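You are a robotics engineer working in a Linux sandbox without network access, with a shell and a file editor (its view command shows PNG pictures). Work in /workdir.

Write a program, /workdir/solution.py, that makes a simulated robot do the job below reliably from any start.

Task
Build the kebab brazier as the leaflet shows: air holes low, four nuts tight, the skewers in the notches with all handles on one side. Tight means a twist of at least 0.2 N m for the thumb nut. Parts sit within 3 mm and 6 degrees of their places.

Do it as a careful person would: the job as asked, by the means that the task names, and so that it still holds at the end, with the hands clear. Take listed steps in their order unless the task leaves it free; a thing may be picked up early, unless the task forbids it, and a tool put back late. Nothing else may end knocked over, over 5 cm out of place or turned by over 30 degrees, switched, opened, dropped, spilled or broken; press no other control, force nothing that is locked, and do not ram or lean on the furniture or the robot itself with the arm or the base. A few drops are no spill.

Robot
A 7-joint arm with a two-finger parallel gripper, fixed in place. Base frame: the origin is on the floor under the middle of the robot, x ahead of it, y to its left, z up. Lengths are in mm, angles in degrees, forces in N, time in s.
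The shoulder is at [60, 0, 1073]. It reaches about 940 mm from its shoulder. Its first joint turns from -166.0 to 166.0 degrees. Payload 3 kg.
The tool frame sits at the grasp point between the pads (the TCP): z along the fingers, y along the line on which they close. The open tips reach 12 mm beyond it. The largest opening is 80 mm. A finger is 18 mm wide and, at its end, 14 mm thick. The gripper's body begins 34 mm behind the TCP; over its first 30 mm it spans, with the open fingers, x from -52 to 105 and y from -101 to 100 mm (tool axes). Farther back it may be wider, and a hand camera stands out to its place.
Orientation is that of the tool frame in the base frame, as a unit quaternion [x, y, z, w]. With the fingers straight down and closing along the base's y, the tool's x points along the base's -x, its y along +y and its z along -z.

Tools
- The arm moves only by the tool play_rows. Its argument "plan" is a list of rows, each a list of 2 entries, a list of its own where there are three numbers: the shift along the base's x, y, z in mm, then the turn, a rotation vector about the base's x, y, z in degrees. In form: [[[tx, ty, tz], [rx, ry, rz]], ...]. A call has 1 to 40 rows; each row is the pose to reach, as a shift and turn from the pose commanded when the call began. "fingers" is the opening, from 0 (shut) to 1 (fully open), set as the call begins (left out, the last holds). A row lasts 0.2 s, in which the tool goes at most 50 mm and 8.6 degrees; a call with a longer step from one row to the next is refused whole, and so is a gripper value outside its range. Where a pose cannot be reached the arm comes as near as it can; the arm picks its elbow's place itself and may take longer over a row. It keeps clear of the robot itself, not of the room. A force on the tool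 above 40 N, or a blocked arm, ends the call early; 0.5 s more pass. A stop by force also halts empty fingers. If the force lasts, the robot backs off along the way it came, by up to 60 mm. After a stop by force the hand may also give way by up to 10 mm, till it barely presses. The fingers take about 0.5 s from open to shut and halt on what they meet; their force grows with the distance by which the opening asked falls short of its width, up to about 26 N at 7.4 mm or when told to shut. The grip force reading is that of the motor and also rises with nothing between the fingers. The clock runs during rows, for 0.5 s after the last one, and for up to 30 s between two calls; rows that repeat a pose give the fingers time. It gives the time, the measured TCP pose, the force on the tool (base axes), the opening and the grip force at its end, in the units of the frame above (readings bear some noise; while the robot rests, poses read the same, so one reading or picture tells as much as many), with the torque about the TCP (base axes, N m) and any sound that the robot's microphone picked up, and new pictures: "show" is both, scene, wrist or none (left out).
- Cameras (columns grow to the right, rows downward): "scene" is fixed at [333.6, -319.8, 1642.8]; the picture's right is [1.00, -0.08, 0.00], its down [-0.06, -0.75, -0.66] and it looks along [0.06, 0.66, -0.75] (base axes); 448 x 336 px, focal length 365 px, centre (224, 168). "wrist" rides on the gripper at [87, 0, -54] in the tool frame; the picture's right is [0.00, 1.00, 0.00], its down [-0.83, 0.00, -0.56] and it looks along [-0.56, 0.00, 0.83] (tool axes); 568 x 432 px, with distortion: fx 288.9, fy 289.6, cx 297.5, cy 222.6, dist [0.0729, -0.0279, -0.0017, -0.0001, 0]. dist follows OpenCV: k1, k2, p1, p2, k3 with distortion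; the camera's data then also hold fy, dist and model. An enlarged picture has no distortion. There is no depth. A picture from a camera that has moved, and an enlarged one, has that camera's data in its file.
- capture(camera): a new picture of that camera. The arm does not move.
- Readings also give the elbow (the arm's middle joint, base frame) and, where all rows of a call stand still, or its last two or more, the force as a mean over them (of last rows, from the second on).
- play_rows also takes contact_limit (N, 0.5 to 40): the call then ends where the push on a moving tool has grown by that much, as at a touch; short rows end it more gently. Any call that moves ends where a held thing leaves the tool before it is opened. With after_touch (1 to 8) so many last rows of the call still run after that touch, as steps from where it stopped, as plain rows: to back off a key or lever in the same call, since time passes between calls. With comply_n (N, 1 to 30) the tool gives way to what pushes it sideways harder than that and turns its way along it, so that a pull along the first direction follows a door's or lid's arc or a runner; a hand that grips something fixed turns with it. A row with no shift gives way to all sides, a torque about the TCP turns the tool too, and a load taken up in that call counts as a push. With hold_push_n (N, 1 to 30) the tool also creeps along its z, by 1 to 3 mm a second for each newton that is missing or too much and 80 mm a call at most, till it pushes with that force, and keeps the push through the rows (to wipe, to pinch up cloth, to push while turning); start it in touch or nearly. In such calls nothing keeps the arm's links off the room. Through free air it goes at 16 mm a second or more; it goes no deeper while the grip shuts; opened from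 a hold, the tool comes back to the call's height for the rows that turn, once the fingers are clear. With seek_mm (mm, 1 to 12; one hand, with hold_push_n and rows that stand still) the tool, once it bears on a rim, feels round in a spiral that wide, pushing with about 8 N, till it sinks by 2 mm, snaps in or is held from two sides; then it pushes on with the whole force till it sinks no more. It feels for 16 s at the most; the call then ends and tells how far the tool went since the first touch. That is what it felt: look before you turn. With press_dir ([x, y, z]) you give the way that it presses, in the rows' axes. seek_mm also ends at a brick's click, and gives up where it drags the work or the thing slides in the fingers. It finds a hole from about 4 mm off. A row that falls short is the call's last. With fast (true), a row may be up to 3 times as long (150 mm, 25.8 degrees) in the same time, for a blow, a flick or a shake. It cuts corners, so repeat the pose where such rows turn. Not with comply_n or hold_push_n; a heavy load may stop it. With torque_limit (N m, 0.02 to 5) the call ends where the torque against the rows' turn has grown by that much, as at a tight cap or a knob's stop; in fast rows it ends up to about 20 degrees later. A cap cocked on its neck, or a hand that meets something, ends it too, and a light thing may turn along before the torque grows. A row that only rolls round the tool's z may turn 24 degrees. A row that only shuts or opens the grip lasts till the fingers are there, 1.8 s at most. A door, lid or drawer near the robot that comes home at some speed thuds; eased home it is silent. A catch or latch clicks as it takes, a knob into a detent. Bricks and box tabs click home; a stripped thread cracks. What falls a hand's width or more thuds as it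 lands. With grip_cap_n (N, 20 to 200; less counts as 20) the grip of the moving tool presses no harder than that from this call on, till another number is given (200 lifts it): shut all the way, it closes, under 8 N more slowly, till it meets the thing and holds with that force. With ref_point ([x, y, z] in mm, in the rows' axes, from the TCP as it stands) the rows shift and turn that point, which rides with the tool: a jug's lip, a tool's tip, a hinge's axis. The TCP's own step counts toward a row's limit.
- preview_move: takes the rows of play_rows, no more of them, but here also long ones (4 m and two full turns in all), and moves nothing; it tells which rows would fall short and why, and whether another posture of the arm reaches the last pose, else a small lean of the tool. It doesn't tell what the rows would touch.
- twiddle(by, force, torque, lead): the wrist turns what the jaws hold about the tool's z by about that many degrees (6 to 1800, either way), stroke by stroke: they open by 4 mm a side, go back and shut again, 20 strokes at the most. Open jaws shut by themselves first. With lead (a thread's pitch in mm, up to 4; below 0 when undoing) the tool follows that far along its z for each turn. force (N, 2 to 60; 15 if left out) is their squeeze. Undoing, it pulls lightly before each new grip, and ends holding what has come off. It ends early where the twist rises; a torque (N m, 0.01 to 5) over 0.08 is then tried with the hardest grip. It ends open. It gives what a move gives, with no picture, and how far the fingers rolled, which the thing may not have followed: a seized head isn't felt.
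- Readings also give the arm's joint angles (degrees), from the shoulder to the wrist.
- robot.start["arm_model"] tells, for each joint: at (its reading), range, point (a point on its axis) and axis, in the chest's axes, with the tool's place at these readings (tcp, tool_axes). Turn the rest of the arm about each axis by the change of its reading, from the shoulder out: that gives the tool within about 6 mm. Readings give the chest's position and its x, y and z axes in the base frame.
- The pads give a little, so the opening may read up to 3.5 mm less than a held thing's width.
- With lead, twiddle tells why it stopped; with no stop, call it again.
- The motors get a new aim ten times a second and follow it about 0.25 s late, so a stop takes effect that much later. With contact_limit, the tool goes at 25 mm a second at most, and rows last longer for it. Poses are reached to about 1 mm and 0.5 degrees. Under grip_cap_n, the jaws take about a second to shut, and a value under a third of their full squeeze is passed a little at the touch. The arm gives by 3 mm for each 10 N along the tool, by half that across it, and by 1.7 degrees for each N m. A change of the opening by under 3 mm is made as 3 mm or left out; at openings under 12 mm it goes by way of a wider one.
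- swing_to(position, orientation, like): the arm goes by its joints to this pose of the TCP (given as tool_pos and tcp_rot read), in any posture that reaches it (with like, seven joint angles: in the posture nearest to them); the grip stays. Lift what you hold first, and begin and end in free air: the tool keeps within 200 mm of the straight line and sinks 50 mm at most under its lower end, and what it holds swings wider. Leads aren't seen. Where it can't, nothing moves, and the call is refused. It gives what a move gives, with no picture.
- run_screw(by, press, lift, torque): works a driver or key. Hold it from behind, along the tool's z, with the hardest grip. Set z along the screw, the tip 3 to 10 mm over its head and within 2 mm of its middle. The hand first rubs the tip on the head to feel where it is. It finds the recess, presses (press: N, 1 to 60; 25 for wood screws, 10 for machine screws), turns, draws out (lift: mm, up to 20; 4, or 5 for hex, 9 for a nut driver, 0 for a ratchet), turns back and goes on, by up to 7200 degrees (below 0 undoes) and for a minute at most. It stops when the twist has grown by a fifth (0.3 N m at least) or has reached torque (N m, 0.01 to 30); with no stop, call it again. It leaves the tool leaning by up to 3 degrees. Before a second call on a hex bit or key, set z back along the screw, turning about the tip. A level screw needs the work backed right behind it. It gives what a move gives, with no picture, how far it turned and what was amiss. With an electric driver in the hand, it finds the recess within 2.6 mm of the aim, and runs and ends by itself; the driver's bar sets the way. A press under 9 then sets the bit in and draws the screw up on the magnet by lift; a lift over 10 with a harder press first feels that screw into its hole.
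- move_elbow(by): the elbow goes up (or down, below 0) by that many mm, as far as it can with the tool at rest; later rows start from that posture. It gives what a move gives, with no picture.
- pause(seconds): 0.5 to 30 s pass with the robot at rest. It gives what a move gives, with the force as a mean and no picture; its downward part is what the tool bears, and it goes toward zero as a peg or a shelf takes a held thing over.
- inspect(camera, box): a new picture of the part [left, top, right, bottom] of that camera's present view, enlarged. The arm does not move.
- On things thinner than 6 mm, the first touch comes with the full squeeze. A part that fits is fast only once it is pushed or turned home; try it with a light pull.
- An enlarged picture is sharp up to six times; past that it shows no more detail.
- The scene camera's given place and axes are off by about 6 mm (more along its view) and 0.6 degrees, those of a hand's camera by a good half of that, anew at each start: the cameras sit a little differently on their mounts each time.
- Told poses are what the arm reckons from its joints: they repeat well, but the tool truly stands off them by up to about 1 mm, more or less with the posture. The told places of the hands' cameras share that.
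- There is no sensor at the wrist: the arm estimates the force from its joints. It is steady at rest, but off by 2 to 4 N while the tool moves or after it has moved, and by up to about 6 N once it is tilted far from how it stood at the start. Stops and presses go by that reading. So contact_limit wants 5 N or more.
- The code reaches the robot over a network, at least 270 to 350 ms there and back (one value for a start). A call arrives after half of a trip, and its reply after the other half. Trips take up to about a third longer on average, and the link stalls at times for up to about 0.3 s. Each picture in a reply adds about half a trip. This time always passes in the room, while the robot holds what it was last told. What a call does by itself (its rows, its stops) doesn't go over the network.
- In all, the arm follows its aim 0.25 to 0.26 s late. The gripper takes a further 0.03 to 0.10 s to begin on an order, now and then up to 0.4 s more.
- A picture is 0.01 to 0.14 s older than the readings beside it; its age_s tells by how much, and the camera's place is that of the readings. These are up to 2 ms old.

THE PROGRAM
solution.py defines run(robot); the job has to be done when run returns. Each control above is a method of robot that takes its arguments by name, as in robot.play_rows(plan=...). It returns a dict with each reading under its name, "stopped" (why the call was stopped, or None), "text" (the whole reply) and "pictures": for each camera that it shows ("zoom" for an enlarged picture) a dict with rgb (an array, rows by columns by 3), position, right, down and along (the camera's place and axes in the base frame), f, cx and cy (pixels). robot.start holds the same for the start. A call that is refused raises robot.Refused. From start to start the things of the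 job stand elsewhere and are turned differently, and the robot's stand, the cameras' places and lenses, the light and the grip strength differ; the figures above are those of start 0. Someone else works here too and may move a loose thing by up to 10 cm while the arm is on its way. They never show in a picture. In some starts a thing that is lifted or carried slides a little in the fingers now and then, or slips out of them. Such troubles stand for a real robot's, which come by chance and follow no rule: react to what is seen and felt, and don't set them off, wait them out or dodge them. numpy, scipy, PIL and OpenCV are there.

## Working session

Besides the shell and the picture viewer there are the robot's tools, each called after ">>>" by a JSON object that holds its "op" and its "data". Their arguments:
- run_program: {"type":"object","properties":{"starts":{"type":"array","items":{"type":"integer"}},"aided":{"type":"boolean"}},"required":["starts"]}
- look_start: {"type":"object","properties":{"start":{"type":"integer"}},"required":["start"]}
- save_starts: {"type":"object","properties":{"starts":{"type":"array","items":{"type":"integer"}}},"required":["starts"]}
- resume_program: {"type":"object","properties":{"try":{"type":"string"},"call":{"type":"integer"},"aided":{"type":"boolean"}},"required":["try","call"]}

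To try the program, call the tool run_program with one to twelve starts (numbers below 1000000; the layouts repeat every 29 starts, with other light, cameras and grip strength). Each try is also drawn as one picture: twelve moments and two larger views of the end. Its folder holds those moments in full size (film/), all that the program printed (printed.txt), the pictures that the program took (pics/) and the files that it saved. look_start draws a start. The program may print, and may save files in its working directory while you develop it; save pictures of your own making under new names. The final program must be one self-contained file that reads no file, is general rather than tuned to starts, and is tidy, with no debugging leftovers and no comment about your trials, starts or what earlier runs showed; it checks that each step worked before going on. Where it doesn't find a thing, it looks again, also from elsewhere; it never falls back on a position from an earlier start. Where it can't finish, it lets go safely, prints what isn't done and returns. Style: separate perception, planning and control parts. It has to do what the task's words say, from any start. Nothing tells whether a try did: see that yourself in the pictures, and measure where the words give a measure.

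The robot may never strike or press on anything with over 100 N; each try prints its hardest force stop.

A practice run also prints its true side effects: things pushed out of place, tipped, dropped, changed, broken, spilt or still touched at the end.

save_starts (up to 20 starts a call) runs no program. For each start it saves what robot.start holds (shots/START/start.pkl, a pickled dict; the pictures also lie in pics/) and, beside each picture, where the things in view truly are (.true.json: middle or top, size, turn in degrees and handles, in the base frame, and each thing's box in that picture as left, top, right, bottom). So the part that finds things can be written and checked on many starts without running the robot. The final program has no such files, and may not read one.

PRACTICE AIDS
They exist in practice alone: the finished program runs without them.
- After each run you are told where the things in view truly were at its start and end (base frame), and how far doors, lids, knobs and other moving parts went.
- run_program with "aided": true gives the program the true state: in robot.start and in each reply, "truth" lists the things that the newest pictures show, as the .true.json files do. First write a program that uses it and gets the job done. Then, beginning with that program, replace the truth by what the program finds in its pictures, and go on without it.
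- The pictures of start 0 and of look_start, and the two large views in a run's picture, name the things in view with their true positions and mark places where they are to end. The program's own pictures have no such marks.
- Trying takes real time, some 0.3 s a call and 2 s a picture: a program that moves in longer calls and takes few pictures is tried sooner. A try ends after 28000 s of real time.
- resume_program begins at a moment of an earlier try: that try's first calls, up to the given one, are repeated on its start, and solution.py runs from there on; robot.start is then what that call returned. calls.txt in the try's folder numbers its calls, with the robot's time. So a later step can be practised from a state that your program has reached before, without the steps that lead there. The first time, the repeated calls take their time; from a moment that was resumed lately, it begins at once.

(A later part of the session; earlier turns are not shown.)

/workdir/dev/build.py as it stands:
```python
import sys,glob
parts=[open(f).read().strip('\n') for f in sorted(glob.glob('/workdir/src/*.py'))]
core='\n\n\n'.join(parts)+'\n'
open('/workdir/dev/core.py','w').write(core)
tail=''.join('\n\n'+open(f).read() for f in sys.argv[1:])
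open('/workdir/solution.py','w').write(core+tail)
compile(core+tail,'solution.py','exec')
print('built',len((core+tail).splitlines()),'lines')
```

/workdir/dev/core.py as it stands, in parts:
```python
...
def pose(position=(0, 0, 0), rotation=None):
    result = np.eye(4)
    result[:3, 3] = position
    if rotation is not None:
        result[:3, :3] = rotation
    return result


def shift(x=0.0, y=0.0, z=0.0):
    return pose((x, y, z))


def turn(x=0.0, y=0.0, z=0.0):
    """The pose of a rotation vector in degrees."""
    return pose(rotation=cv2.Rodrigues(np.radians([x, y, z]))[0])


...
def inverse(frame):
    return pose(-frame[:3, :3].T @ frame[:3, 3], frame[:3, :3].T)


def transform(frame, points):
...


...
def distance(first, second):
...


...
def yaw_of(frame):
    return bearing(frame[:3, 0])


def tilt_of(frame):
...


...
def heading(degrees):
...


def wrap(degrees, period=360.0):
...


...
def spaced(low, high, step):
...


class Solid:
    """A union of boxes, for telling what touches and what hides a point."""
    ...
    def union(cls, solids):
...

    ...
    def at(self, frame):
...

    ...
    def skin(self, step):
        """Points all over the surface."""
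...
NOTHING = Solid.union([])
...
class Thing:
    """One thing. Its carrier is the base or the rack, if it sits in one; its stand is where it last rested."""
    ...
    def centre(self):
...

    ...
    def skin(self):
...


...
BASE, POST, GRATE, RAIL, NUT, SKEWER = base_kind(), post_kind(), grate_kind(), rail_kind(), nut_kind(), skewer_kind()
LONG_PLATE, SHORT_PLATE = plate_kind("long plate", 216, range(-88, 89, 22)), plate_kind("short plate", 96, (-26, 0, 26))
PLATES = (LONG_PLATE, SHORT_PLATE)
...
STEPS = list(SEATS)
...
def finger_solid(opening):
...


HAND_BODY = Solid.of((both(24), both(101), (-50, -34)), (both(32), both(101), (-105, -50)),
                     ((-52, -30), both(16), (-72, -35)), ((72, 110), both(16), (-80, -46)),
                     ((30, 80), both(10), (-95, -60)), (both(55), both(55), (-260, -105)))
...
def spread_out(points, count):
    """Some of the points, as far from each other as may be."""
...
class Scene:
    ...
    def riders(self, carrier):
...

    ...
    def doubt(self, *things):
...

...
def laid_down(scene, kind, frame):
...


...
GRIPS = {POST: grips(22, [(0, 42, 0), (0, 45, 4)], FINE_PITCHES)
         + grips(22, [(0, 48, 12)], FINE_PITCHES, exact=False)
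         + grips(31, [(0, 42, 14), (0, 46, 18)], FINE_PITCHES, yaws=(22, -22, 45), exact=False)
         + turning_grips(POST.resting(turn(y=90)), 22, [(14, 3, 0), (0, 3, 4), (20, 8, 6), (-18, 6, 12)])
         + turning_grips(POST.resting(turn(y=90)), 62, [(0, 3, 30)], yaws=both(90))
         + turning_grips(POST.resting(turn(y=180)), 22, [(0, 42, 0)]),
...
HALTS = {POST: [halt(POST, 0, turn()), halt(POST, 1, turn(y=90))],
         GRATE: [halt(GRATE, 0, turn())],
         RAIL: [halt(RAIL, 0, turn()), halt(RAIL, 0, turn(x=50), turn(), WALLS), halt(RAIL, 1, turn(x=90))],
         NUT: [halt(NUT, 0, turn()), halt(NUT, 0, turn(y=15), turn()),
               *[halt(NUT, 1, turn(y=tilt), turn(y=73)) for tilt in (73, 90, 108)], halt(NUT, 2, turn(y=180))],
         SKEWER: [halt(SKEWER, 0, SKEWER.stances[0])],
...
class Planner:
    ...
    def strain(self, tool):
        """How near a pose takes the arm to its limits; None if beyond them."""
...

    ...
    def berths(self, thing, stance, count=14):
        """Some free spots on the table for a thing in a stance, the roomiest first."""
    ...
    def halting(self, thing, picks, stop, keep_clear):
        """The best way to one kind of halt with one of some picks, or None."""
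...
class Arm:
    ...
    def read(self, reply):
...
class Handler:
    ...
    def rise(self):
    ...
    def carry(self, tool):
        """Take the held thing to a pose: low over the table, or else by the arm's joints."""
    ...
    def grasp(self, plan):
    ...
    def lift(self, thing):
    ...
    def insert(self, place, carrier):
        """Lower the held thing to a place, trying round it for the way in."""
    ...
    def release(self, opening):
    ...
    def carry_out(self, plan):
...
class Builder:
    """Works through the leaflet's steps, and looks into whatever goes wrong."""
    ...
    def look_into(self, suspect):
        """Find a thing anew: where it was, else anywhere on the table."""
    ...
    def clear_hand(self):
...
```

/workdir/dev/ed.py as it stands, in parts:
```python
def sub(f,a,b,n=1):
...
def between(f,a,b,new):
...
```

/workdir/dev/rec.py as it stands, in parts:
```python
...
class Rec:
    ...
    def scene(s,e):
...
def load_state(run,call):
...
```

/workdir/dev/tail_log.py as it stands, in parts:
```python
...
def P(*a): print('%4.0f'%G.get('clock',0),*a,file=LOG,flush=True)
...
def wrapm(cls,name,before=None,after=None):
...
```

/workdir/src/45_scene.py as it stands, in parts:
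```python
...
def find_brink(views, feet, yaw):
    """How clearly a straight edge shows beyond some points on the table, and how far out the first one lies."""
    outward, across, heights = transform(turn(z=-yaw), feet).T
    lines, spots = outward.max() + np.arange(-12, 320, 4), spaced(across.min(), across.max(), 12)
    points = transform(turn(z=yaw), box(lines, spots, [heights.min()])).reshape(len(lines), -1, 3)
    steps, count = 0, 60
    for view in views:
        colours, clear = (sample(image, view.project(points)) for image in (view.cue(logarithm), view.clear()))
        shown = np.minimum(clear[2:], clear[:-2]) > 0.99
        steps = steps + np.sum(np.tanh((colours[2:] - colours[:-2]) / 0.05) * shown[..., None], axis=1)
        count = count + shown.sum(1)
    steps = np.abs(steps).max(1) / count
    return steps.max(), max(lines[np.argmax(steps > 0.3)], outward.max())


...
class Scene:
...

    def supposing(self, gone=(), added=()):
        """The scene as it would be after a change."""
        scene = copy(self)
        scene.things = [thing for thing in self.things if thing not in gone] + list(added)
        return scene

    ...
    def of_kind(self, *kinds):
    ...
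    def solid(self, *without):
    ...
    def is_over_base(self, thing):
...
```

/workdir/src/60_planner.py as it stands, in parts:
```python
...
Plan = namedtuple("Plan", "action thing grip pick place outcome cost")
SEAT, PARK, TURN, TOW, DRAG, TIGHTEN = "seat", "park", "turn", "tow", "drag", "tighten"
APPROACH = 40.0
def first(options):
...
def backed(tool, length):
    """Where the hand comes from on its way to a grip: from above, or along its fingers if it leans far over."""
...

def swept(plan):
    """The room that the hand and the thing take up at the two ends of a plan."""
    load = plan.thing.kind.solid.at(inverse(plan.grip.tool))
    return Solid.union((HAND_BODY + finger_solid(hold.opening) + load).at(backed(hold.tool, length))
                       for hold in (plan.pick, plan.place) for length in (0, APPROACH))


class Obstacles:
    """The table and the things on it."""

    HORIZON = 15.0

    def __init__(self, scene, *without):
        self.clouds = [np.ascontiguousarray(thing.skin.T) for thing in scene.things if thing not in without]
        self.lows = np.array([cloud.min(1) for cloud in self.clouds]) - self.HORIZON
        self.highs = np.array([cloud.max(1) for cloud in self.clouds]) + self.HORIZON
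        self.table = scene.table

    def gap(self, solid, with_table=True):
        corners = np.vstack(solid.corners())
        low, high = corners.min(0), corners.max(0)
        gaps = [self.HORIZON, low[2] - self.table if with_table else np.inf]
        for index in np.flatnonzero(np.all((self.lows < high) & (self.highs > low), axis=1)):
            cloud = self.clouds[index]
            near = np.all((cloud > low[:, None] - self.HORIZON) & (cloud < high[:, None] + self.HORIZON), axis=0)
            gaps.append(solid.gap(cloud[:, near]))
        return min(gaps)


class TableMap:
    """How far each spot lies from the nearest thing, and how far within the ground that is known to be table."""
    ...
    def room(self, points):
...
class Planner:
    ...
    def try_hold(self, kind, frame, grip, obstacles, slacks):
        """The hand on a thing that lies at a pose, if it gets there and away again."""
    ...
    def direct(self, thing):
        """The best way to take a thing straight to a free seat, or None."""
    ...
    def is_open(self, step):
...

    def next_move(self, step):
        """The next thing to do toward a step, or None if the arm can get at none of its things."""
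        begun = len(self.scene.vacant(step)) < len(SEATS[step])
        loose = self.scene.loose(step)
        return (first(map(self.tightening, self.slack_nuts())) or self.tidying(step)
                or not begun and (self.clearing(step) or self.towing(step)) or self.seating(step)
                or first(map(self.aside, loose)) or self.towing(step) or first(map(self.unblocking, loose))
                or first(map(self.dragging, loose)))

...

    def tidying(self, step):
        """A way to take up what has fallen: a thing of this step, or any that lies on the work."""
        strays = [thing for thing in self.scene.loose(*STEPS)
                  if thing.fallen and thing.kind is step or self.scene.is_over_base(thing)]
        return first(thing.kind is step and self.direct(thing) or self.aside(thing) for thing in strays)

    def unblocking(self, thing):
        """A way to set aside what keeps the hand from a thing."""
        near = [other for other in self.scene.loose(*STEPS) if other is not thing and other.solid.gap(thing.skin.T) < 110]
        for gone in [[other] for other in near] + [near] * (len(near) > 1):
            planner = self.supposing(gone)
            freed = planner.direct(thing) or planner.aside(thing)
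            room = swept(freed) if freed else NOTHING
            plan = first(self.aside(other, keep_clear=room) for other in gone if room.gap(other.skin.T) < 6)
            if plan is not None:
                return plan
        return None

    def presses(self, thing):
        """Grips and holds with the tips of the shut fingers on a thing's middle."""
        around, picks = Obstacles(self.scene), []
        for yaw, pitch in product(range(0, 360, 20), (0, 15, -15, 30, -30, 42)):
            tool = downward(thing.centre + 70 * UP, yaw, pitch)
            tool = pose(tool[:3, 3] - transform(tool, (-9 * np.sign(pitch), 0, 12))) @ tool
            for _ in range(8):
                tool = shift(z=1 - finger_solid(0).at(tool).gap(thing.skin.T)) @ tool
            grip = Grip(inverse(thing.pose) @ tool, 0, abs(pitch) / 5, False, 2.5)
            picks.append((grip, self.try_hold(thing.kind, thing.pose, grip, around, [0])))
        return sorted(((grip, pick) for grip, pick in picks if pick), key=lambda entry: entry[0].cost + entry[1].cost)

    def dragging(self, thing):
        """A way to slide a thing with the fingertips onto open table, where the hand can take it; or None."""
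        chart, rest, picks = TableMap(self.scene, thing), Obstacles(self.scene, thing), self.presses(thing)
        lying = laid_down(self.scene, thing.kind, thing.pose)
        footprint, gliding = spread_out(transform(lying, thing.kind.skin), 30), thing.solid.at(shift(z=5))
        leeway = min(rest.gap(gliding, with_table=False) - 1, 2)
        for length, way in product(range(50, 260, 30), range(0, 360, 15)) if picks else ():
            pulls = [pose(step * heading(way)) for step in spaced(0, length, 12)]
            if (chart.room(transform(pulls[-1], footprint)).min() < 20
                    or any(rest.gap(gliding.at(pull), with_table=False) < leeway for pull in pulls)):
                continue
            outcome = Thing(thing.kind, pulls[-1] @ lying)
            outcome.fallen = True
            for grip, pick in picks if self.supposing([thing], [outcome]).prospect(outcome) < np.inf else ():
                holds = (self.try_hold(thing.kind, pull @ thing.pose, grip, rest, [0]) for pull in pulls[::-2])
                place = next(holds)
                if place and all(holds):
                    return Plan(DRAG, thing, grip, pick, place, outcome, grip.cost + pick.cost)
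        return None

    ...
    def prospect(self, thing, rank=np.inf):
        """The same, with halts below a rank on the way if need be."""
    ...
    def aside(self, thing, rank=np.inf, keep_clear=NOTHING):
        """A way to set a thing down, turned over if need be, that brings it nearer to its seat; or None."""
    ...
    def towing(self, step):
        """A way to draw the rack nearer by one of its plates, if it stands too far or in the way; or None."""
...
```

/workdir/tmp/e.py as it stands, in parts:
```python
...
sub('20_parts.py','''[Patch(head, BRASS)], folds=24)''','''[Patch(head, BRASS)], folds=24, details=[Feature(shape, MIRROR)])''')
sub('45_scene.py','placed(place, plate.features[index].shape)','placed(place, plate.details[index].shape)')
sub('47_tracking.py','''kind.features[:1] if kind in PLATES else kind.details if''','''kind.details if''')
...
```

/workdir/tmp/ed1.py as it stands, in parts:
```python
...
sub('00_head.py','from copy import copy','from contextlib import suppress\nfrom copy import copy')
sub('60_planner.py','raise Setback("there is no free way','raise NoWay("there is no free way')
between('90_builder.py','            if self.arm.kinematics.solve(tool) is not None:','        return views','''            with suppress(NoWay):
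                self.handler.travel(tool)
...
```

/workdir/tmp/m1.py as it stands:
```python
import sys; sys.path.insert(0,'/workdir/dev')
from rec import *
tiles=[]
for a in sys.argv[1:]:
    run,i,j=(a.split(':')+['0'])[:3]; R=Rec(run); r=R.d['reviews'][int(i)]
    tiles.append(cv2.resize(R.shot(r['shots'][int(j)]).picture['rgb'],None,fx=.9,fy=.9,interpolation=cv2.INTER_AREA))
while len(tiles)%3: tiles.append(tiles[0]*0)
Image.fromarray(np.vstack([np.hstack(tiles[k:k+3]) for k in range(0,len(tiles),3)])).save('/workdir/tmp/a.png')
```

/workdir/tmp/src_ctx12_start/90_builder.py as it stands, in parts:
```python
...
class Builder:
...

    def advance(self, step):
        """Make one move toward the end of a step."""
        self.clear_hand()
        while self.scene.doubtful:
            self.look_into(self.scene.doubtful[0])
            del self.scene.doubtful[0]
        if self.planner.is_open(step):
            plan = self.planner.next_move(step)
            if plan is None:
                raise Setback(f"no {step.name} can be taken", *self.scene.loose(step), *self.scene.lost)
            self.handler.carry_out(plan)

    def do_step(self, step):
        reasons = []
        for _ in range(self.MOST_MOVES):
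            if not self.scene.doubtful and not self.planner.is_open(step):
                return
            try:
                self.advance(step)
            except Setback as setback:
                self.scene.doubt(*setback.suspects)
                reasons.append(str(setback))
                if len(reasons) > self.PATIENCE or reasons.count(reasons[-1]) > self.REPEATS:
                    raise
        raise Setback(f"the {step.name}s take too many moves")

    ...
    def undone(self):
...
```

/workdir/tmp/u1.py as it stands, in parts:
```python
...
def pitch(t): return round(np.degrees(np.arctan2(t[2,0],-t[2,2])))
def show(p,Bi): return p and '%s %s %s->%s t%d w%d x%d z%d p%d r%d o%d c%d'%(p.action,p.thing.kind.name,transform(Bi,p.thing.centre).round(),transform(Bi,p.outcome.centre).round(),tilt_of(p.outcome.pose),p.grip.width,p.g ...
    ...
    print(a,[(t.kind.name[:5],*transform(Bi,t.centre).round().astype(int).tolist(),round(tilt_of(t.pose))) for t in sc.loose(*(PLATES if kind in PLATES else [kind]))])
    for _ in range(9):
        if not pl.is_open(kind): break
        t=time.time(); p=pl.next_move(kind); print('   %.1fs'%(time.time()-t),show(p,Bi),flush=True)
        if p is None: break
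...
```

```bash
cd /workdir && cat > tmp/e1.py <<'E'
import sys; sys.path.insert(0,'dev')
from ed import *
sub('45_scene.py','''    return steps.max(), max(lines[np.argmax(steps > 0.3)], outward.max())
''','''    return steps.max(), max(lines[steps.argmax() if steps.max() > 0.3 else 0], outward.max())
''')
sub('45_scene.py','''"""How clearly a straight edge shows beyond some points on the table, and how far out the first one lies."""''','''"""How clearly a straight edge shows beyond some points on the table, and how far out it lies."""''')
between('60_planner.py','    def tidying(self, step):','            planner = self.supposing(gone)','''    def tidying(self, step):
        """A way to take up what has fallen: a thing of this step, or any that lies on the work."""
        inside = [thing for thing in self.scene.loose(*STEPS) if self.scene.is_over_base(thing)]
        strays = inside + [thing for thing in self.scene.loose(step) if thing.fallen and thing not in inside]
        return (first(thing.kind is step and self.direct(thing) or self.aside(thing) for thing in strays)
                or first(map(self.unblocking, inside)))

    def unblocking(self, thing, undoing=True):
        """A way to set aside what keeps the hand from a thing. For a plate, others may have to come out again."""
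        near = [other for other in self.scene.of_kind(*STEPS)
                if other is not thing and other.solid.gap(thing.skin.T) < 110]
        loose = [other for other in near if other.carrier is not self.scene.base]
        walls = [other for other in near if other not in loose and other.kind in PLATES and thing.kind in PLATES]
        choices = [[other] for other in loose] + [loose] * (len(loose) > 1)
        for gone in choices + [loose + [wall] for wall in walls] + [loose + walls] * (len(walls) > 1) if undoing else choices:
''')
sub('60_planner.py','''or self.towing(step) or first(map(self.unblocking, loose))
                or first(map(self.dragging, loose)))''','''or self.towing(step)
                or first(self.unblocking(thing, undoing=False) or self.dragging(thing) for thing in loose)
                or first(map(self.unblocking, loose)))''')
between('60_planner.py','    def dragging(self, thing):','    def supposing(','''    def drags(self, thing):
        """The ways to slide a thing with the fingertips onto open table where the hand can take it, the short first."""
        chart, rest, picks = TableMap(self.scene, thing), Obstacles(self.scene, thing), self.presses(thing)
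        lying = laid_down(self.scene, thing.kind, thing.pose)
        footprint, gliding = spread_out(transform(lying, thing.kind.skin), 30), thing.solid.at(shift(z=5))
        leeway = min(rest.gap(gliding, with_table=False) - 1, 2)
        for length, way in product((25, 45, 70, 100, 140, 190, 250), range(0, 360, 15)) if picks else ():
            pulls = [pose(step * heading(way)) for step in spaced(0, length, 12)]
            if (chart.room(transform(pulls[-1], footprint)).min() < 10
                    or any(rest.gap(gliding.at(pull), with_table=False) < leeway for pull in pulls)):
                continue
            outcome = Thing(thing.kind, pulls[-1] @ lying)
            outcome.fallen = True
            onward = self.supposing([thing], [outcome]).prospect(outcome)
            for grip, pick in picks if onward < np.inf else ():
                holds = (self.try_hold(thing.kind, pull @ thing.pose, grip, rest, [0]) for pull in pulls[::-2])
                place = next(holds)
                if place and all(holds):
                    yield Plan(DRAG, thing, grip, pick, place, outcome, grip.cost + pick.cost + onward + length / 10)
                    break

    def dragging(self, thing):
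        return min(islice(self.drags(thing), 8), default=None, key=lambda plan: plan.cost)

''')
sub('60_planner.py','''    def next_move(self, step):''','''    def first_open(self, last):
        """The first step up to another that is not done, or None."""
        return first(step for step in STEPS[:STEPS.index(last) + 1] if self.is_open(step))

    def next_move(self, step):''')
sub('90_builder.py','''    def advance(self, step):
        """Make one move toward the end of a step."""''','''    def advance(self, last):
        """Make one move toward the end of a step, or of an earlier one that has come undone."""''')
sub('90_builder.py','''        if self.planner.is_open(step):
            plan''','''        step = self.planner.first_open(last)
        if step is not None:
            plan''')
sub('90_builder.py','''and not self.planner.is_open(step):''','''and self.planner.first_open(step) is None:''')
E
python3 tmp/e1.py; python3 dev/build.py; sed -i 's/if not pl.is_open(kind): break/if not pl.first_open(kind): break/; s/p=pl.next_move(kind)/p=pl.next_move(pl.first_open(kind))/; s/range(9)/range(12)/' tmp/u1.py; grep -H "SETBACK.*can be taken" runs/043_start1{03,04,17,18,19}/out.txt runs/044_start129/out.txt runs/040_start71/out.txt | awk '{k=$1; sub(/:.*/,"",k); if (!(k in c)) print; c[k]=1}' | cut -c1-120; dev/par2.sh tmp/u1.py 045_start125:267:long_plate 043_start103:170:long_plate 043_start104:288:short_plate 043_start118:259:short_plate 043_start119:290:long_plate 044_start120:503:rail
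```

```text
built 2788 lines
runs/043_start103/out.txt: 325 SETBACK #170 no long plate can be taken [array([-16.,  11.,  20.])]
runs/043_start104/out.txt: 533 SETBACK #288 no short plate can be taken [array([-230.,  -13.,   11.])]
runs/043_start118/out.txt: 481 SETBACK #259 no short plate can be taken [array([-61.,   8.,  20.])]
runs/043_start119/out.txt: 564 SETBACK #290 no long plate can be taken [array([-55.,  53.,  25.])]
runs/044_start129/out.txt: 986 SETBACK #419 no long plate can be taken [array([-283.,  112.,   35.]), array([-195.,   27
runs/040_start71/out.txt:2181 SETBACK #1057 no long plate can be taken [array([-264.,   50.,   32.])]
045_start125:267:long_plate [('short', 64, -42, 35, 1), ('short', -96, -43, 35, 3), ('long ', 229, -278, 1, 90)]
   19.9s drag long plate [ 229. -278.    1.]->[ 232. -303.    1.] t90 w0 x0 z29 p0 r0 o0 c62
   3.5s turn long plate [ 232. -303.    1.]->[ -0.   0. 113.] t90 w60 x0 z30 p-26 r0 o80 c44
   0.1s seat long plate [ -0.   0. 113.]->[328. -79.  48.] t0 w3 x36 z54 p84 r0 o23 c9
043_start104:288:short_plate [('short', 42, -85, 11, 71)]
   2.1s None
043_start119:290:long_plate [('short', -64, -42, 35, 0), ('short', 64, -42, 35, 0), ('long ', 273, -5, 25, 93)]
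   2.6s None
043_start103:170:long_plate [('short', -64, -42, 35, 0), ('short', 64, -42, 35, 0), ('long ', 297, -123, 20, 91)]
   2.1s turn short plate [ 64. -42.  35.]->[96.  0. 35.] t0 w3 x0 z56 p0 r0 o23 c0
   1.9s turn long plate [ 302. -190.   48.]->[96. 42. 35.] t0 w3 x27 z54 p0 r0 o23 c1
   0.8s turn long plate [ 297. -123.   20.]->[ 79. -42. 113.] t90 w60 x0 z30 p38 r0 o80 c50
   0.2s seat long plate [ 79. -42. 113.]->[ 302. -191.   48.] t0 w3 x36 z54 p84 r0 o23 c12
   0.0s seat long plate [96. 42. 35.]->[320. -82.  48.] t0 w3 x27 z54 p0 r0 o23 c0
043_start118:259:short_plate [('short', 265, -68, 20, 90)]
   1.8s park grate [  38. -131.   26.]->[-261. -198.   14.] t0 w8 x0 z47 p0 r0 o28 c0
   1.5s turn long plate [ 325. -133.   48.]->[ 0.  0. 35.] t0 w3 x27 z54 p0 r0 o23 c0
   0.1s seat long plate [ 0.  0. 35.]->[ 325. -133.   48.] t0 w3 x27 z54 p0 r0 o23 c0
   1.5s turn long plate [328. -23.  48.]->[ 0.  0. 35.] t0 w3 x27 z54 p0 r0 o23 c0
   0.1s seat long plate [ 0.  0. 35.]->[328. -23.  48.] t0 w3 x27 z54 p0 r0 o23 c0
   1.5s turn long plate [ 325. -133.   48.]->[ 0.  0. 35.] t0 w3 x27 z54 p0 r0 o23 c0
   0.1s seat long plate [ 0.  0. 35.]->[ 325. -133.   48.] t0 w3 x27 z54 p0 r0 o23 c0
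   1.5s turn long plate [328. -23.  48.]->[ 0.  0. 35.] t0 w3 x27 z54 p0 r0 o23 c0
   0.1s seat long plate [ 0.  0. 35.]->[328. -23.  48.] t0 w3 x27 z54 p0 r0 o23 c0
   1.4s turn long plate [ 325. -133.   48.]->[ 0.  0. 35.] t0 w3 x27 z54 p0 r0 o23 c0
   0.1s seat long plate [ 0.  0. 35.]->[ 325. -133.   48.] t0 w3 x27 z54 p0 r0 o23 c0
   1.4s turn long plate [328. -23.  48.]->[ 0.  0. 35.] t0 w3 x27 z54 p0 r0 o23 c0
044_start120:503:rail [('rail', -61, -134, 9, 0)]
   1.9s drag rail [ -61. -134.    9.]->[ -83. -173.    9.] t0 w0 x0 z31 p0 r0 o0 c15
   0.0s seat rail [ -83. -173.    9.]->[ -0. -55.  89.] t0 w6 x0 z20 p0 r0 o26 c1
```

```bash
cd /workdir && cat > tmp/e1.py <<'E'
import sys; sys.path.insert(0,'dev')
from ed import *
between('60_planner.py','    def unblocking(self, thing','    def presses(','''    def unblocking(self, thing, last_resort=True):
        """A way to set aside what keeps the hand from a thing; for a plate, as a last resort, the seated ones too."""
        near = [other for other in self.scene.of_kind(*STEPS)
                if other is not thing and other.solid.gap(thing.skin.T) < 110]
        loose = [other for other in near if other.carrier is not self.scene.base]
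        choices = [[other] for other in loose] + [loose] * (len(loose) > 1)
        if last_resort and thing.kind in PLATES:
            walls = [other for other in near if other not in loose and other.kind in PLATES]
            choices += [loose + [wall] for wall in walls] + [loose + walls] * (len(walls) > 1)
        for gone in choices:
            planner = self.supposing(gone)
            freed = planner.direct(thing) or planner.aside(thing) or last_resort and planner.dragging(thing)
            rooms = [swept(freed, freed.pick, freed.place), swept(freed, freed.pick)] if freed else []
            plan = first(self.aside(other, keep_clear=room) for room in rooms for other in gone
                         if room.gap(other.skin.T) < 6)
            if plan is not None:
                return plan
        return None

''')
between('60_planner.py','def swept(plan):','class Obstacles','''def swept(plan, *holds):
    """The room that the hand and the thing take up at some holds of a plan."""
    load = plan.thing.kind.solid.at(inverse(plan.grip.tool))
    return Solid.union((HAND_BODY + finger_solid(hold.opening) + load).at(backed(hold.tool, length))
                       for hold in holds for length in (0, APPROACH))


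''')
sub('60_planner.py','undoing=False','last_resort=False')
E
python3 tmp/e1.py; python3 dev/build.py; dev/par2.sh tmp/u1.py 043_start104:288:short_plate 043_start118:259:short_plate; tail -3 runs/045_start125/calls.txt; python3 dev/multi.py 045_start125:267:long_plate 044_start120:503:rail 044_start121:509:nut -- dev/tail_notight.py
```

```text
built 2791 lines
043_start104:288:short_plate [('short', 42, -85, 11, 71)]
   9.8s park grate [ -69. -133.   26.]->[ 815. -264.   14.] t0 w8 x0 z47 p0 r0 o28 c0
   8.1s drag short plate [ 42. -85.  11.]->[  60. -102.    1.] t89 w0 x0 z36 p0 r0 o0 c84
   0.7s turn short plate [  60. -102.    1.]->[ 40. -42.  53.] t90 w60 x0 z30 p-10 r0 o70 c67
   0.4s turn short plate [ 40. -42.  53.]->[61. 42. 35.] t0 w3 x0 z58 p45 r0 o23 c19
   0.0s seat short plate [61. 42. 35.]->[158. -71.  48.] t0 w3 x0 z56 p0 r0 o23 c1
043_start118:259:short_plate [('short', 265, -68, 20, 90)]
   2.9s park grate [  38. -131.   26.]->[-261. -198.   14.] t0 w8 x0 z47 p0 r0 o28 c0
   2.0s turn long plate [ 325. -133.   48.]->[ 0.  0. 35.] t0 w3 x27 z54 p0 r0 o23 c0
   0.1s seat long plate [ 0.  0. 35.]->[ 325. -133.   48.] t0 w3 x27 z54 p0 r0 o23 c0
   2.0s turn long plate [328. -23.  48.]->[ 0.  0. 35.] t0 w3 x27 z54 p0 r0 o23 c0
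   0.1s seat long plate [ 0.  0. 35.]->[328. -23.  48.] t0 w3 x27 z54 p0 r0 o23 c0
   2.0s turn long plate [ 325. -133.   48.]->[ 0.  0. 35.] t0 w3 x27 z54 p0 r0 o23 c0
   0.1s seat long plate [ 0.  0. 35.]->[ 325. -133.   48.] t0 w3 x27 z54 p0 r0 o23 c0
   2.0s turn long plate [328. -23.  48.]->[ 0.  0. 35.] t0 w3 x27 z54 p0 r0 o23 c0
   0.1s seat long plate [ 0.  0. 35.]->[328. -23.  48.] t0 w3 x27 z54 p0 r0 o23 c0
   2.0s turn long plate [ 325. -133.   48.]->[ 0.  0. 35.] t0 w3 x27 z54 p0 r0 o23 c0
   0.1s seat long plate [ 0.  0. 35.]->[ 325. -133.   48.] t0 w3 x27 z54 p0 r0 o23 c0
   1.7s turn long plate [328. -23.  48.]->[ 0.  0. 35.] t0 w3 x27 z54 p0 r0 o23 c0
337 713.1 s swing_to
338 714.4 s pause
339 714.7 s capture
built 2925 lines
045_start125 call 267 520.5 s
044_start120 call 502 1030.5 s
044_start121 call 509 930.9 s
```

```bash
cd /workdir && cat > tmp/u2.py <<'E'
import sys,time; sys.path.insert(0,'/workdir/dev')
from rec import *
exec(open('/workdir/tmp/u1.py').read().split('for a in sys.argv')[0])
pl=load_state('043_start118',259); sc=pl.scene; Bi=inverse(sc.base.pose); t=sc.loose(SHORT_PLATE)[0]
print('yaw',yaw_of(Bi@t.pose))
for _ in range(2):
    p=pl.next_move(pl.first_open(SHORT_PLATE)); sc.things.remove(p.thing); sc.things.append(p.outcome); print(show(p,Bi))
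ar=Obstacles(sc); print('picks',[(round(pitch(h.tool)),round(g.tool[0,3])) for g in GRIPS[SHORT_PLATE] for h in [pl.pick(t,g,ar)] if h])
w=[x for x in sc.riders(sc.base) if x.kind is LONG_PLATE]
print(show(pl.aside(t),Bi),'|',show(pl.supposing(w).aside(t),Bi))
f=pl.supposing(w).aside(t); print([show(pl.aside(w[0],keep_clear=r),Bi) for r in (NOTHING,swept(f,f.pick),swept(f,f.pick,f.place))],swept(f,f.pick).gap(w[0].skin.T))
E
python3 tmp/u2.py
```

```text
yaw 162.58642282342404
park grate [-287.  -61.   26.]->[-585. -135.   14.] t0 w8 x0 z47 p0 r0 o28 c0
turn long plate [  0. -55.  48.]->[-328.   70.   35.] t0 w3 x27 z54 p0 r0 o23 c0
picks []
None | turn short plate [-61.   8.  20.]->[-248.   30.   53.] t90 w60 x-25 z30 p-25 r0 o80 c54
['turn long plate [ 0. 55. 48.]->[-327.   28.   35.] t0 w3 x27 z54 p0 r0 o23 c0', 'turn long plate [ 0. 55. 48.]->[-327.   28.   35.] t0 w3 x27 z54 p0 r0 o23 c0', 'turn long plate [ 0. 55. 48.]->[-423.   25.   35.] t0 w3 x27 z54 p0 r0 o23 c0'] -8.416900254944949
```

>>> {"op": "resume_program", "data": {"try": "044_start120", "call": 502, "aided": true}}

```text
start 120: the program ran to its end; ended at 1742 s after 337 calls; force stops 0; side effects: none; picture: runs/047_start120/film.png
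truly, at the start (base frame, mm): corner post middle [493.0, 163.0, 771.0], turned -16.0 degrees; corner post middle [317.0, 389.0, 771.0], turned 57.0 degrees; corner post middle [406.0, 327.0, 771.0], turned 2.0 degrees; corner post middle [545.0, 532.0, 771.0], turned -85.0 degrees; long plate middle [352.0, 668.0, 775.0], turned -60.0 degrees; short plate middle [284.0, 702.0, 775.0], turned -60.0 degrees; notched rail middle [110.0, 457.0, 749.0], turned 134.0 degrees; long plate middle [389.0, 688.0, 775.0], turned -60.0 degrees; short plate middle [348.0, 591.0, 775.0], turned -60.0 degrees; notched rail middle [158.0, 497.0, 749.0], turned -53.0 degrees; coal grate middle [205.0, 578.0, 766.0], turned 136.0 degrees; short skewer middle [682.0, 280.0, 764.0], turned -30.0 degrees; short skewer middle [720.0, 258.0, 764.0], turned -30.0 degrees; short skewer middle [812.0, 58.0, 746.0], turned -47.0 degrees; short skewer middle [733.0, 145.0, 760.0], turned -47.0 degrees; short skewer middle [834.0, 191.0, 764.0], turned -30.0 degrees
truly, at the end (base frame, mm): corner post middle [401.0, 422.0, 789.0], turned -136.0 degrees; corner post middle [575.0, 199.0, 755.0], turned -102.0 degrees; corner post middle [643.0, 338.0, 789.0], turned -45.0 degrees; corner post middle [479.0, 500.0, 789.0], turned -46.0 degrees; long plate middle [482.0, 342.0, 788.0], turned -44.0 degrees; short plate middle [282.0, 701.0, 775.0], turned -60.0 degrees; notched rail middle [562.0, 420.0, 829.0], turned 135.0 degrees; long plate middle [561.0, 419.0, 788.0], turned -45.0 degrees; short plate middle [604.0, 300.0, 788.0], turned -135.0 degrees; notched rail middle [450.0, 325.0, 798.0], turned 39.0 degrees; coal grate middle [522.0, 382.0, 784.0], turned 135.0 degrees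; short skewer middle [582.0, 128.0, 746.0], turned 24.0 degrees; short skewer middle [720.0, 258.0, 764.0], turned -30.0 degrees; short skewer middle [812.0, 58.0, 746.0], turned -47.0 degrees; short skewer middle [733.0, 145.0, 760.0], turned -47.0 degrees; short skewer middle [834.0, 191.0, 764.0], turned -30.0 degrees
Not done: no rail can be taken.
1 rail(s) not in place
4 nut(s) not in place
5 skewer(s) not in place
```

```bash
cd /workdir; d=$(ls -d runs/* | tail -1); grep -v "chk\|seek\|  base\|  rack" $d/out.txt | cut -c1-130
```

```text
1051 REVIEW #516 rail
1051   LOST ['rail'] [([562.0, 420.0, 829.0], 0), ([450.0, 325.0, 798.0], 152)]
1119   see #552 rail 0/477 [0. 0. 0. 0.] ERR [-66.    4.9 -48.9] yaw 83.5 tilt 0/152
1119   see #552 rail 225/866 [ 2.  -2.8  0.   0.3] ERR [32.  14.5 31.1] yaw -83.5 tilt 0/152
1119 SETBACK #552 no rail can be taken [array([ -61., -134.,    9.])]
1153 REVIEW #564 rail
1153   LOST ['rail'] [([562.0, 420.0, 829.0], 0), ([450.0, 325.0, 798.0], 152)]
1222   see #600 rail 0/477 [0. 0. 0. 0.] ERR [-66.    4.9 -48.9] yaw 83.5 tilt 0/152
1222   see #600 rail 217/864 [ 1.8 -2.7  0.   0.5] ERR [32.1 14.4 31.1] yaw -83.3 tilt 0/152
1222 SETBACK #600 no rail can be taken [array([ -61., -134.,    9.])]
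1258 REVIEW #612 rail
1258   LOST ['rail'] [([562.0, 420.0, 829.0], 0), ([450.0, 325.0, 798.0], 152)]
1327   see #648 rail 0/476 [0. 0. 0. 0.] ERR [-66.    4.9 -48.9] yaw 83.5 tilt 0/152
1327   see #648 rail 215/867 [ 2.  -2.8  0.   0.6] ERR [32.2 14.4 31.1] yaw -83.3 tilt 0/152
1327 SETBACK #648 no rail can be taken [array([ -61., -134.,    9.])]
1361 REVIEW #660 rail
1361   LOST ['rail'] [([562.0, 420.0, 829.0], 0), ([450.0, 325.0, 798.0], 152)]
1430   see #696 rail 0/475 [0. 0. 0. 0.] ERR [-66.    4.9 -48.9] yaw 83.5 tilt 0/152
1430   see #696 rail 232/864 [ 2.3 -2.9  0.   0.6] ERR [32.2 14.  31.1] yaw -83.3 tilt 0/152
1430 SETBACK #696 no rail can be taken [array([ -61., -134.,    9.])]
1464 REVIEW #708 rail
1464   LOST ['rail'] [([562.0, 420.0, 829.0], 0), ([450.0, 325.0, 798.0], 152)]
1535   see #744 rail 0/476 [0. 0. 0. 0.] ERR [-66.    4.9 -48.9] yaw 83.5 tilt 0/152
1535   see #744 rail 257/866 [0.5 6.8 0.  0.1] ERR [38.  22.1 31.1] yaw -83.7 tilt 0/152
1535 SETBACK #744 no rail can be taken [array([ -61., -134.,    9.])]
1569 REVIEW #756 rail
1569   LOST ['rail'] [([562.0, 420.0, 829.0], 0), ([450.0, 325.0, 798.0], 152)]
1638   see #792 rail 0/476 [0. 0. 0. 0.] ERR [-66.    4.9 -48.9] yaw 83.5 tilt 0/152
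1638   see #792 rail 221/868 [ 0.3 -2.8  0.   0.3] ERR [31.  15.5 31.1] yaw -83.5 tilt 0/152
1638 SETBACK #792 no rail can be taken [array([ -61., -134.,    9.])]
1674 REVIEW #804 rail
1674   LOST ['rail'] [([562.0, 420.0, 829.0], 0), ([450.0, 325.0, 798.0], 152)]
1742   see #840 rail 0/476 [0. 0. 0. 0.] ERR [-66.    4.9 -48.9] yaw 83.5 tilt 0/152
1742   see #840 rail 248/865 [-0.5  6.9  0.   0.1] ERR [37.3 23.  31.1] yaw -83.7 tilt 0/152
1742 SETBACK #840 no rail can be taken [array([ -61., -134.,    9.])]
1742 END cpu 195
```

```bash
cd /workdir && grep -n "rail" runs/044_start120/out.txt | grep -v "chk\|seek" | cut -c1-140 | sed -n 1,40p; python3 tmp/m1.py 047_start120:0:0 047_start120:0:1 047_start120:0:3 043_start116:-1:0 043_start116:-1:1 043_start116:-1:3 044_start128:-1:0 044_start128:-1:1 043_start101:-1:1
```

```text
226: 862 PLAN #425 seat rail [-340. -175.    0.] -> [-0. 55. 80.] w6 x0 p0 r0>p0 r0 t0 cost 1 open 26.0 19.0
227: 873   see #428 rail 143/143 [-0.3  0.1  0.  -0. ] ERR [-1.   0.5  0.1] yaw 0.1 tilt 0/0
228: 876   see #430 rail 193/193 [0.4 0.  0.  0. ] ERR [-1.2  0.8  0.1] yaw 0.1 tilt 0/0
232: 890 SETBACK #436 the rail slipped out [array([ -52., -107.,  137.])]
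233: 910 REVIEW #449 rail
241: 910   FOUND rail [ -61. -134.    9.] tilt 0 None ERR [-0.7  1.8  0.1] yaw 0.6 tilt 0/0
242: 910 PLAN #449 seat rail [-345. -236.    0.] -> [ 0. 55. 80.] w6 x0 p0 r0>p0 r0 t0 cost 1 open 26.0 19.0
243: 930   see #452 rail 143/143 [0.4 0.3 0.  0. ] ERR [-0.5  1.   0.1] yaw 0.2 tilt 0/0
244: 932   see #454 rail 194/194 [-0.1  0.4  0.  -0. ] ERR [-0.7  0.6  0.1] yaw 0.2 tilt 0/0
246: 941 DROP rail 2.1
247: 944 SETBACK #461 the rail slipped out [array([-319., -185.,   40.])]
248: 967 REVIEW #475 rail
256: 967   FOUND rail [-344. -232.    9.] tilt 0 None ERR [-0.9  1.1  0.1] yaw 0.2 tilt 0/0
257: 967 PLAN #475 seat rail [-344. -232.    0.] -> [ 0. 55. 80.] w6 x0 p6 r0>p6 r0 t0 cost 2 open 26.0 19.0
258: 988   see #478 rail 153/153 [-0.3  0.4  0.   0. ] ERR [-1.   0.7  0.1] yaw 0.2 tilt 0/0
259: 990   see #480 rail 204/204 [ 0.1 -0.1  0.  -0. ] ERR [-1.   0.8  0.1] yaw 0.1 tilt 0/0
267:1030   see #503 rail 179/219 [-0.1 -0.2  0.   0.1] ERR [0.1 0.9 0.1] yaw 0.3 tilt 0/0
268:1030 SETBACK #503 no rail can be taken [array([ -61., -134.,    9.])]
269:1051 REVIEW #516 rail
278:1051   FOUND rail [ -60. -134.    9.] tilt 0 None ERR [-0.7  1.7  0.1] yaw 0.6 tilt 0/0
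279:1051 SETBACK #516 no rail can be taken [array([ -60., -134.,    9.])]
280:1081 REVIEW #528 rail
289:1081   FOUND rail [ -60. -134.    9.] tilt 0 None ERR [-0.7  1.9  0.1] yaw 0.6 tilt 0/0
290:1081 SETBACK #528 no rail can be taken [array([ -60., -134.,    9.])]
291:1111 REVIEW #540 rail
300:1111   FOUND rail [ -60. -134.    9.] tilt 0 None ERR [-0.6  1.8  0.1] yaw 0.6 tilt 0/0
301:1111 SETBACK #540 no rail can be taken [array([ -60., -134.,    9.])]
302:1140 REVIEW #552 rail
311:1140   FOUND rail [ -60. -134.    9.] tilt 0 None ERR [-0.7  1.8  0.1] yaw 0.6 tilt 0/0
312:1140 SETBACK #552 no rail can be taken [array([ -60., -134.,    9.])]
313:1170 REVIEW #564 rail
322:1170   FOUND rail [ -60. -134.    9.] tilt 0 None ERR [-0.6  1.8  0.1] yaw 0.6 tilt 0/0
323:1170 SETBACK #564 no rail can be taken [array([ -60., -134.,    9.])]
324:1199 REVIEW #576 rail
333:1199   FOUND rail [ -61. -134.    9.] tilt 0 None ERR [-0.6  1.8  0.1] yaw 0.6 tilt 0/0
334:1199 SETBACK #576 no rail can be taken [array([ -61., -134.,    9.])]
```

View /workdir/tmp/a.png

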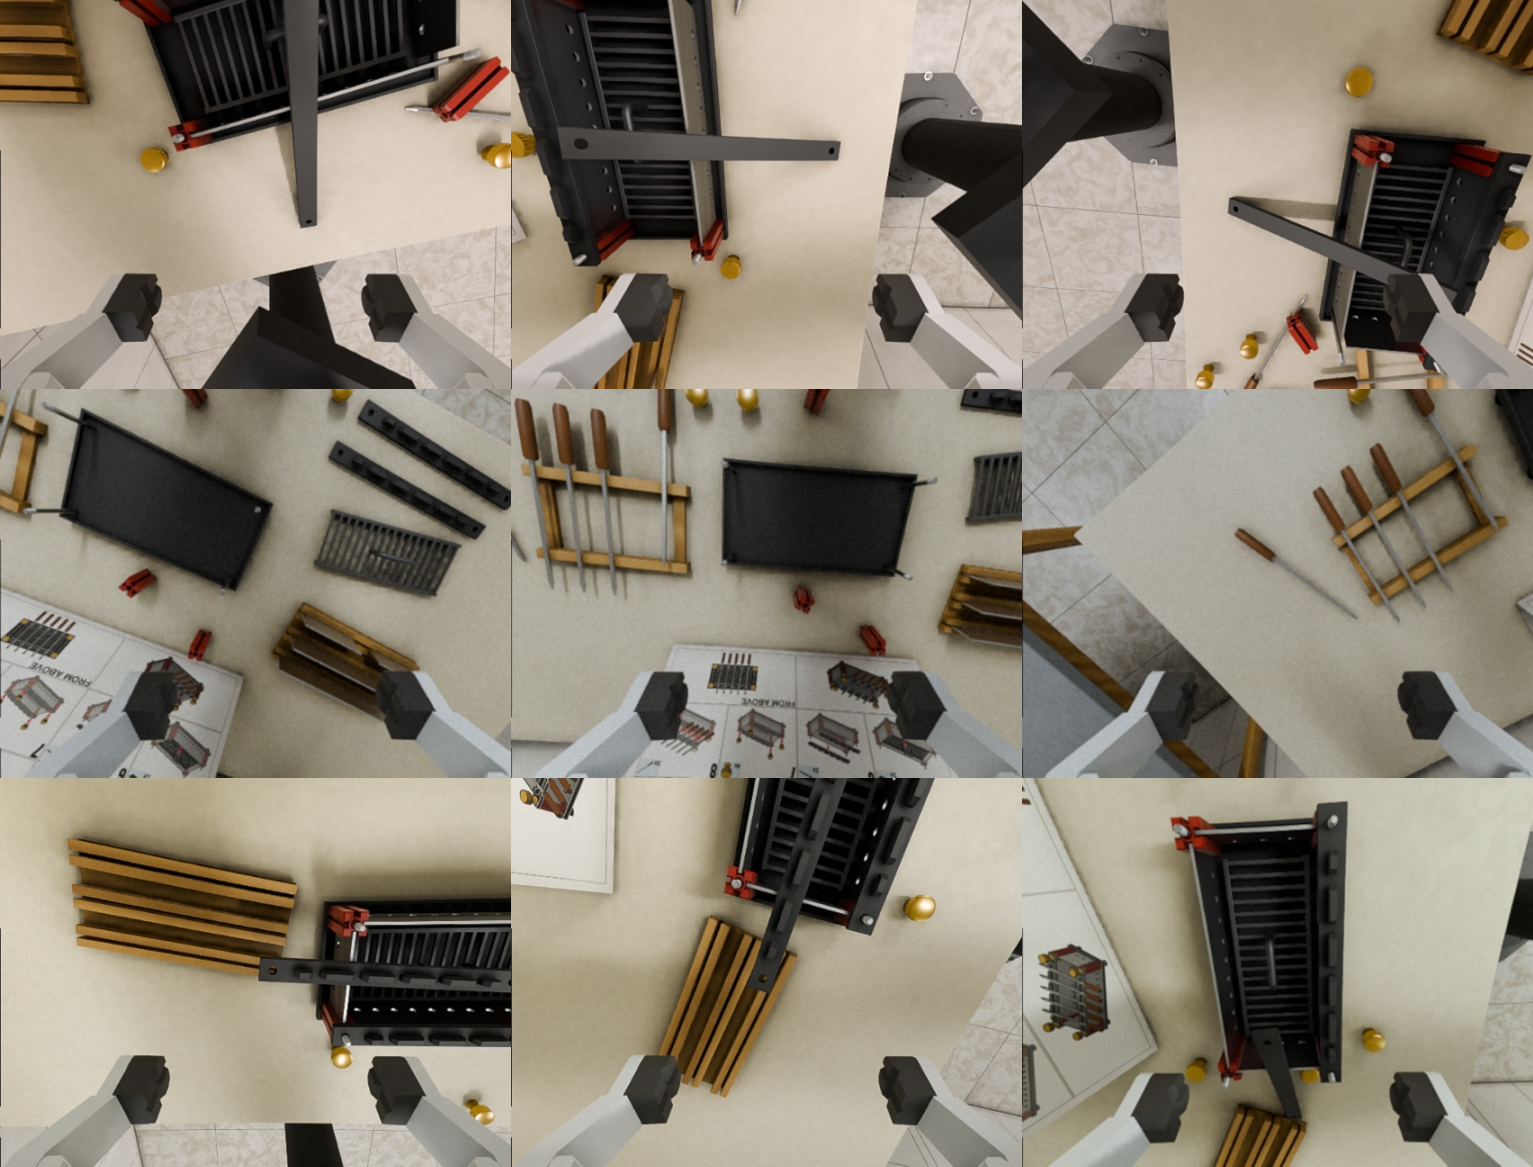

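```bash
cd /workdir && cat > dev/tail_dragtest.py <<'E'
def settle_all(b):
    while b.scene.doubtful:
        b.look_into(b.scene.doubtful[0]); del b.scene.doubtful[0]
def do_drag(b,t,least=60):
    plan=first(p for p in b.planner.drags(t) if distance(p.pick.tool,p.place.tool)>least)
    if plan is None: P('NO DRAG',t.kind.name); return
    a=t.centre; b.handler.carry_out(plan); want=plan.outcome.centre; settle_all(b)
    P('DRAGGED',t.kind.name,'want',want-a,'got',t.centre-a,'turned %.0f'%wrap(yaw_of(t.pose)-yaw_of(plan.outcome.pose),180),'tilt %.0f'%tilt_of(t.pose))
wrapm(Arm,'rub',after=lambda r,a,w:P('  rub',w,np.array(G['rep']['wrist_force']),'z %.1f'%(a.pose[2,3]-740),a.stopped))
def build(b):
    sc,pl,h=b.scene,b.planner,b.handler
    def attempt(f):
        try: f()
        except Setback as s: P('SETBACK',s); sc.doubt(*s.suspects); b.clear_hand(); settle_all(b)
    def rail():
        for t in sc.loose(RAIL)[:1]: do_drag(b,t)
    def nut():
        t=min(sc.loose(NUT),key=lambda t:t.centre[1]); ar=Obstacles(sc)
        picks=sorted(((g,p) for g in GRIPS[NUT] for p in [pl.pick(t,g,ar)] if p),key=lambda e:e[0].cost+e[1].cost)
        h.carry_out(pl.halting(t,picks,HALTS[NUT][2],NOTHING)); settle_all(b); do_drag(b,t,40); do_drag(b,t,40)
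    def plate(kind):
        p=min(filter(None,map(pl.direct,sc.loose(kind))),key=lambda p:p.cost); t=p.thing
        spot=next(pl.berths(t,HALTS[kind][2].release))
        h.grasp(p); h.lift(t)
        tool=min((tw@shift(0,-30,6)@turn(x=-14)@p.grip.tool for tw in [spot,spot@turn(z=180)]),key=lambda x:pl.strain(x) if pl.strain(x) is not None else 99)
        h.carry(tool); h.release(70); h.rise(); t.fallen=True; sc.doubt(t); settle_all(b); do_drag(b,t)
    for f in (rail,nut,lambda:plate(LONG_PLATE),lambda:plate(SHORT_PLATE)): attempt(f)
Builder.build=build
E
python3 dev/build.py dev/tail_log.py dev/tail_dragtest.py
```

```text
built 2914 lines
```

>>> {"op": "run_program", "data": {"starts": [130,131], "aided": true}}

```text
start 130: the program ran to its end; ended at 414 s after 192 calls; force stops 0; side effects: none; picture: runs/048_start130/film.png
truly, at the start (base frame, mm): corner post middle [569.0, 2.0, 771.0], turned 26.0 degrees; corner post middle [591.0, -135.0, 771.0], turned -32.0 degrees; corner post middle [801.0, 142.0, 771.0], turned -15.0 degrees; corner post middle [628.0, -212.0, 771.0], turned 132.0 degrees; long plate middle [808.0, 305.0, 775.0], turned -113.0 degrees; short plate middle [794.0, 380.0, 775.0], turned -113.0 degrees; notched rail middle [502.0, 296.0, 749.0], turned -93.0 degrees; long plate middle [847.0, 288.0, 775.0], turned -113.0 degrees; short plate middle [745.0, 262.0, 775.0], turned -113.0 degrees; notched rail middle [556.0, 198.0, 749.0], turned -94.0 degrees; coal grate middle [649.0, 287.0, 766.0], turned -93.0 degrees; short skewer middle [692.0, -426.0, 765.0], turned -94.0 degrees; short skewer middle [741.0, -291.0, 764.0], turned -92.0 degrees; short skewer middle [740.0, -335.0, 764.0],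 turned -92.0 degrees; short skewer middle [739.0, -379.0, 764.0], turned -92.0 degrees; short skewer middle [673.0, -525.0, 746.0], turned -109.0 degrees
truly, at the end (base frame, mm): corner post middle [569.0, 2.0, 771.0], turned 26.0 degrees; corner post middle [591.0, -135.0, 771.0], turned -32.0 degrees; corner post middle [801.0, 142.0, 771.0], turned -15.0 degrees; corner post middle [628.0, -212.0, 771.0], turned 132.0 degrees; long plate middle [528.0, -328.0, 741.0], turned -118.0 degrees; short plate middle [794.0, 380.0, 775.0], turned -113.0 degrees; notched rail middle [521.0, 364.0, 749.0], turned -93.0 degrees; long plate middle [847.0, 288.0, 775.0], turned -113.0 degrees; short plate middle [658.0, 460.0, 741.0], turned -89.0 degrees; notched rail middle [556.0, 198.0, 749.0], turned -94.0 degrees; coal grate middle [649.0, 287.0, 766.0], turned -93.0 degrees; short skewer middle [692.0, -426.0, 765.0], turned -94.0 degrees; short skewer middle [741.0, -291.0, 764.0], turned -92.0 degrees; short skewer middle [740.0, -335.0, 764.0], turned -92.0 degrees; short skewer middle [739.0, -379.0, 764.0], turned -92.0 degrees; short skewer middle [673.0, -525.0, 746.0], turned -109.0 degrees

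start 131: the program ran to its end; ended at 458 s after 196 calls; force stops 0; side effects: none; picture: runs/048_start131/film.png
truly, at the start (base frame, mm): corner post middle [666.0, 585.0, 771.0], turned 39.0 degrees; corner post middle [652.0, 539.0, 771.0], turned 25.0 degrees; corner post middle [504.0, 367.0, 771.0], turned 0.0 degrees; corner post middle [495.0, 281.0, 771.0], turned 128.0 degrees; long plate middle [409.0, 735.0, 775.0], turned -22.0 degrees; short plate middle [334.0, 720.0, 775.0], turned -22.0 degrees; notched rail middle [180.0, 546.0, 749.0], turned -37.0 degrees; long plate middle [425.0, 774.0, 775.0], turned -22.0 degrees; short plate middle [452.0, 672.0, 775.0], turned -22.0 degrees; notched rail middle [229.0, 577.0, 749.0], turned -44.0 degrees; coal grate middle [253.0, 663.0, 766.0], turned -44.0 degrees; short skewer middle [678.0, 354.0, 764.0], turned -42.0 degrees; short skewer middle [711.0, 325.0, 764.0], turned -42.0 degrees; short skewer middle [744.0, 296.0, 764.0], turned -42.0 degrees; short skewer middle [777.0, 266.0, 764.0], turned -42.0 degrees; short skewer middle [856.0, 99.0, 746.0], turned -67.0 degrees
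truly, at the end (base frame, mm): corner post middle [666.0, 585.0, 771.0], turned 39.0 degrees; corner post middle [495.0, 281.0, 771.0], turned 128.0 degrees; long plate middle [591.0, 162.0, 741.0], turned 131.0 degrees; short plate middle [333.0, 720.0, 775.0], turned -22.0 degrees; notched rail middle [180.0, 546.0, 749.0], turned -37.0 degrees; long plate middle [425.0, 774.0, 775.0], turned -22.0 degrees; short plate middle [767.0, -25.0, 741.0], turned -179.0 degrees; short skewer middle [777.0, 266.0, 764.0], turned -42.0 degrees; short skewer middle [856.0, 99.0, 746.0], turned -67.0 degrees; thumb nut middle [396.0, 466.0, 753.0], turned 48.0 degrees; thumb nut middle [410.0, 355.0, 753.0], turned 57.0 degrees; thumb nut middle [423.0, 423.0, 753.0], turned -102.0 degrees; thumb nut middle [725.0, 87.0, 752.0], turned -115.0 degrees; skewer rest middle [753.0, 306.0, 751.0], turned -42.0 degrees
```

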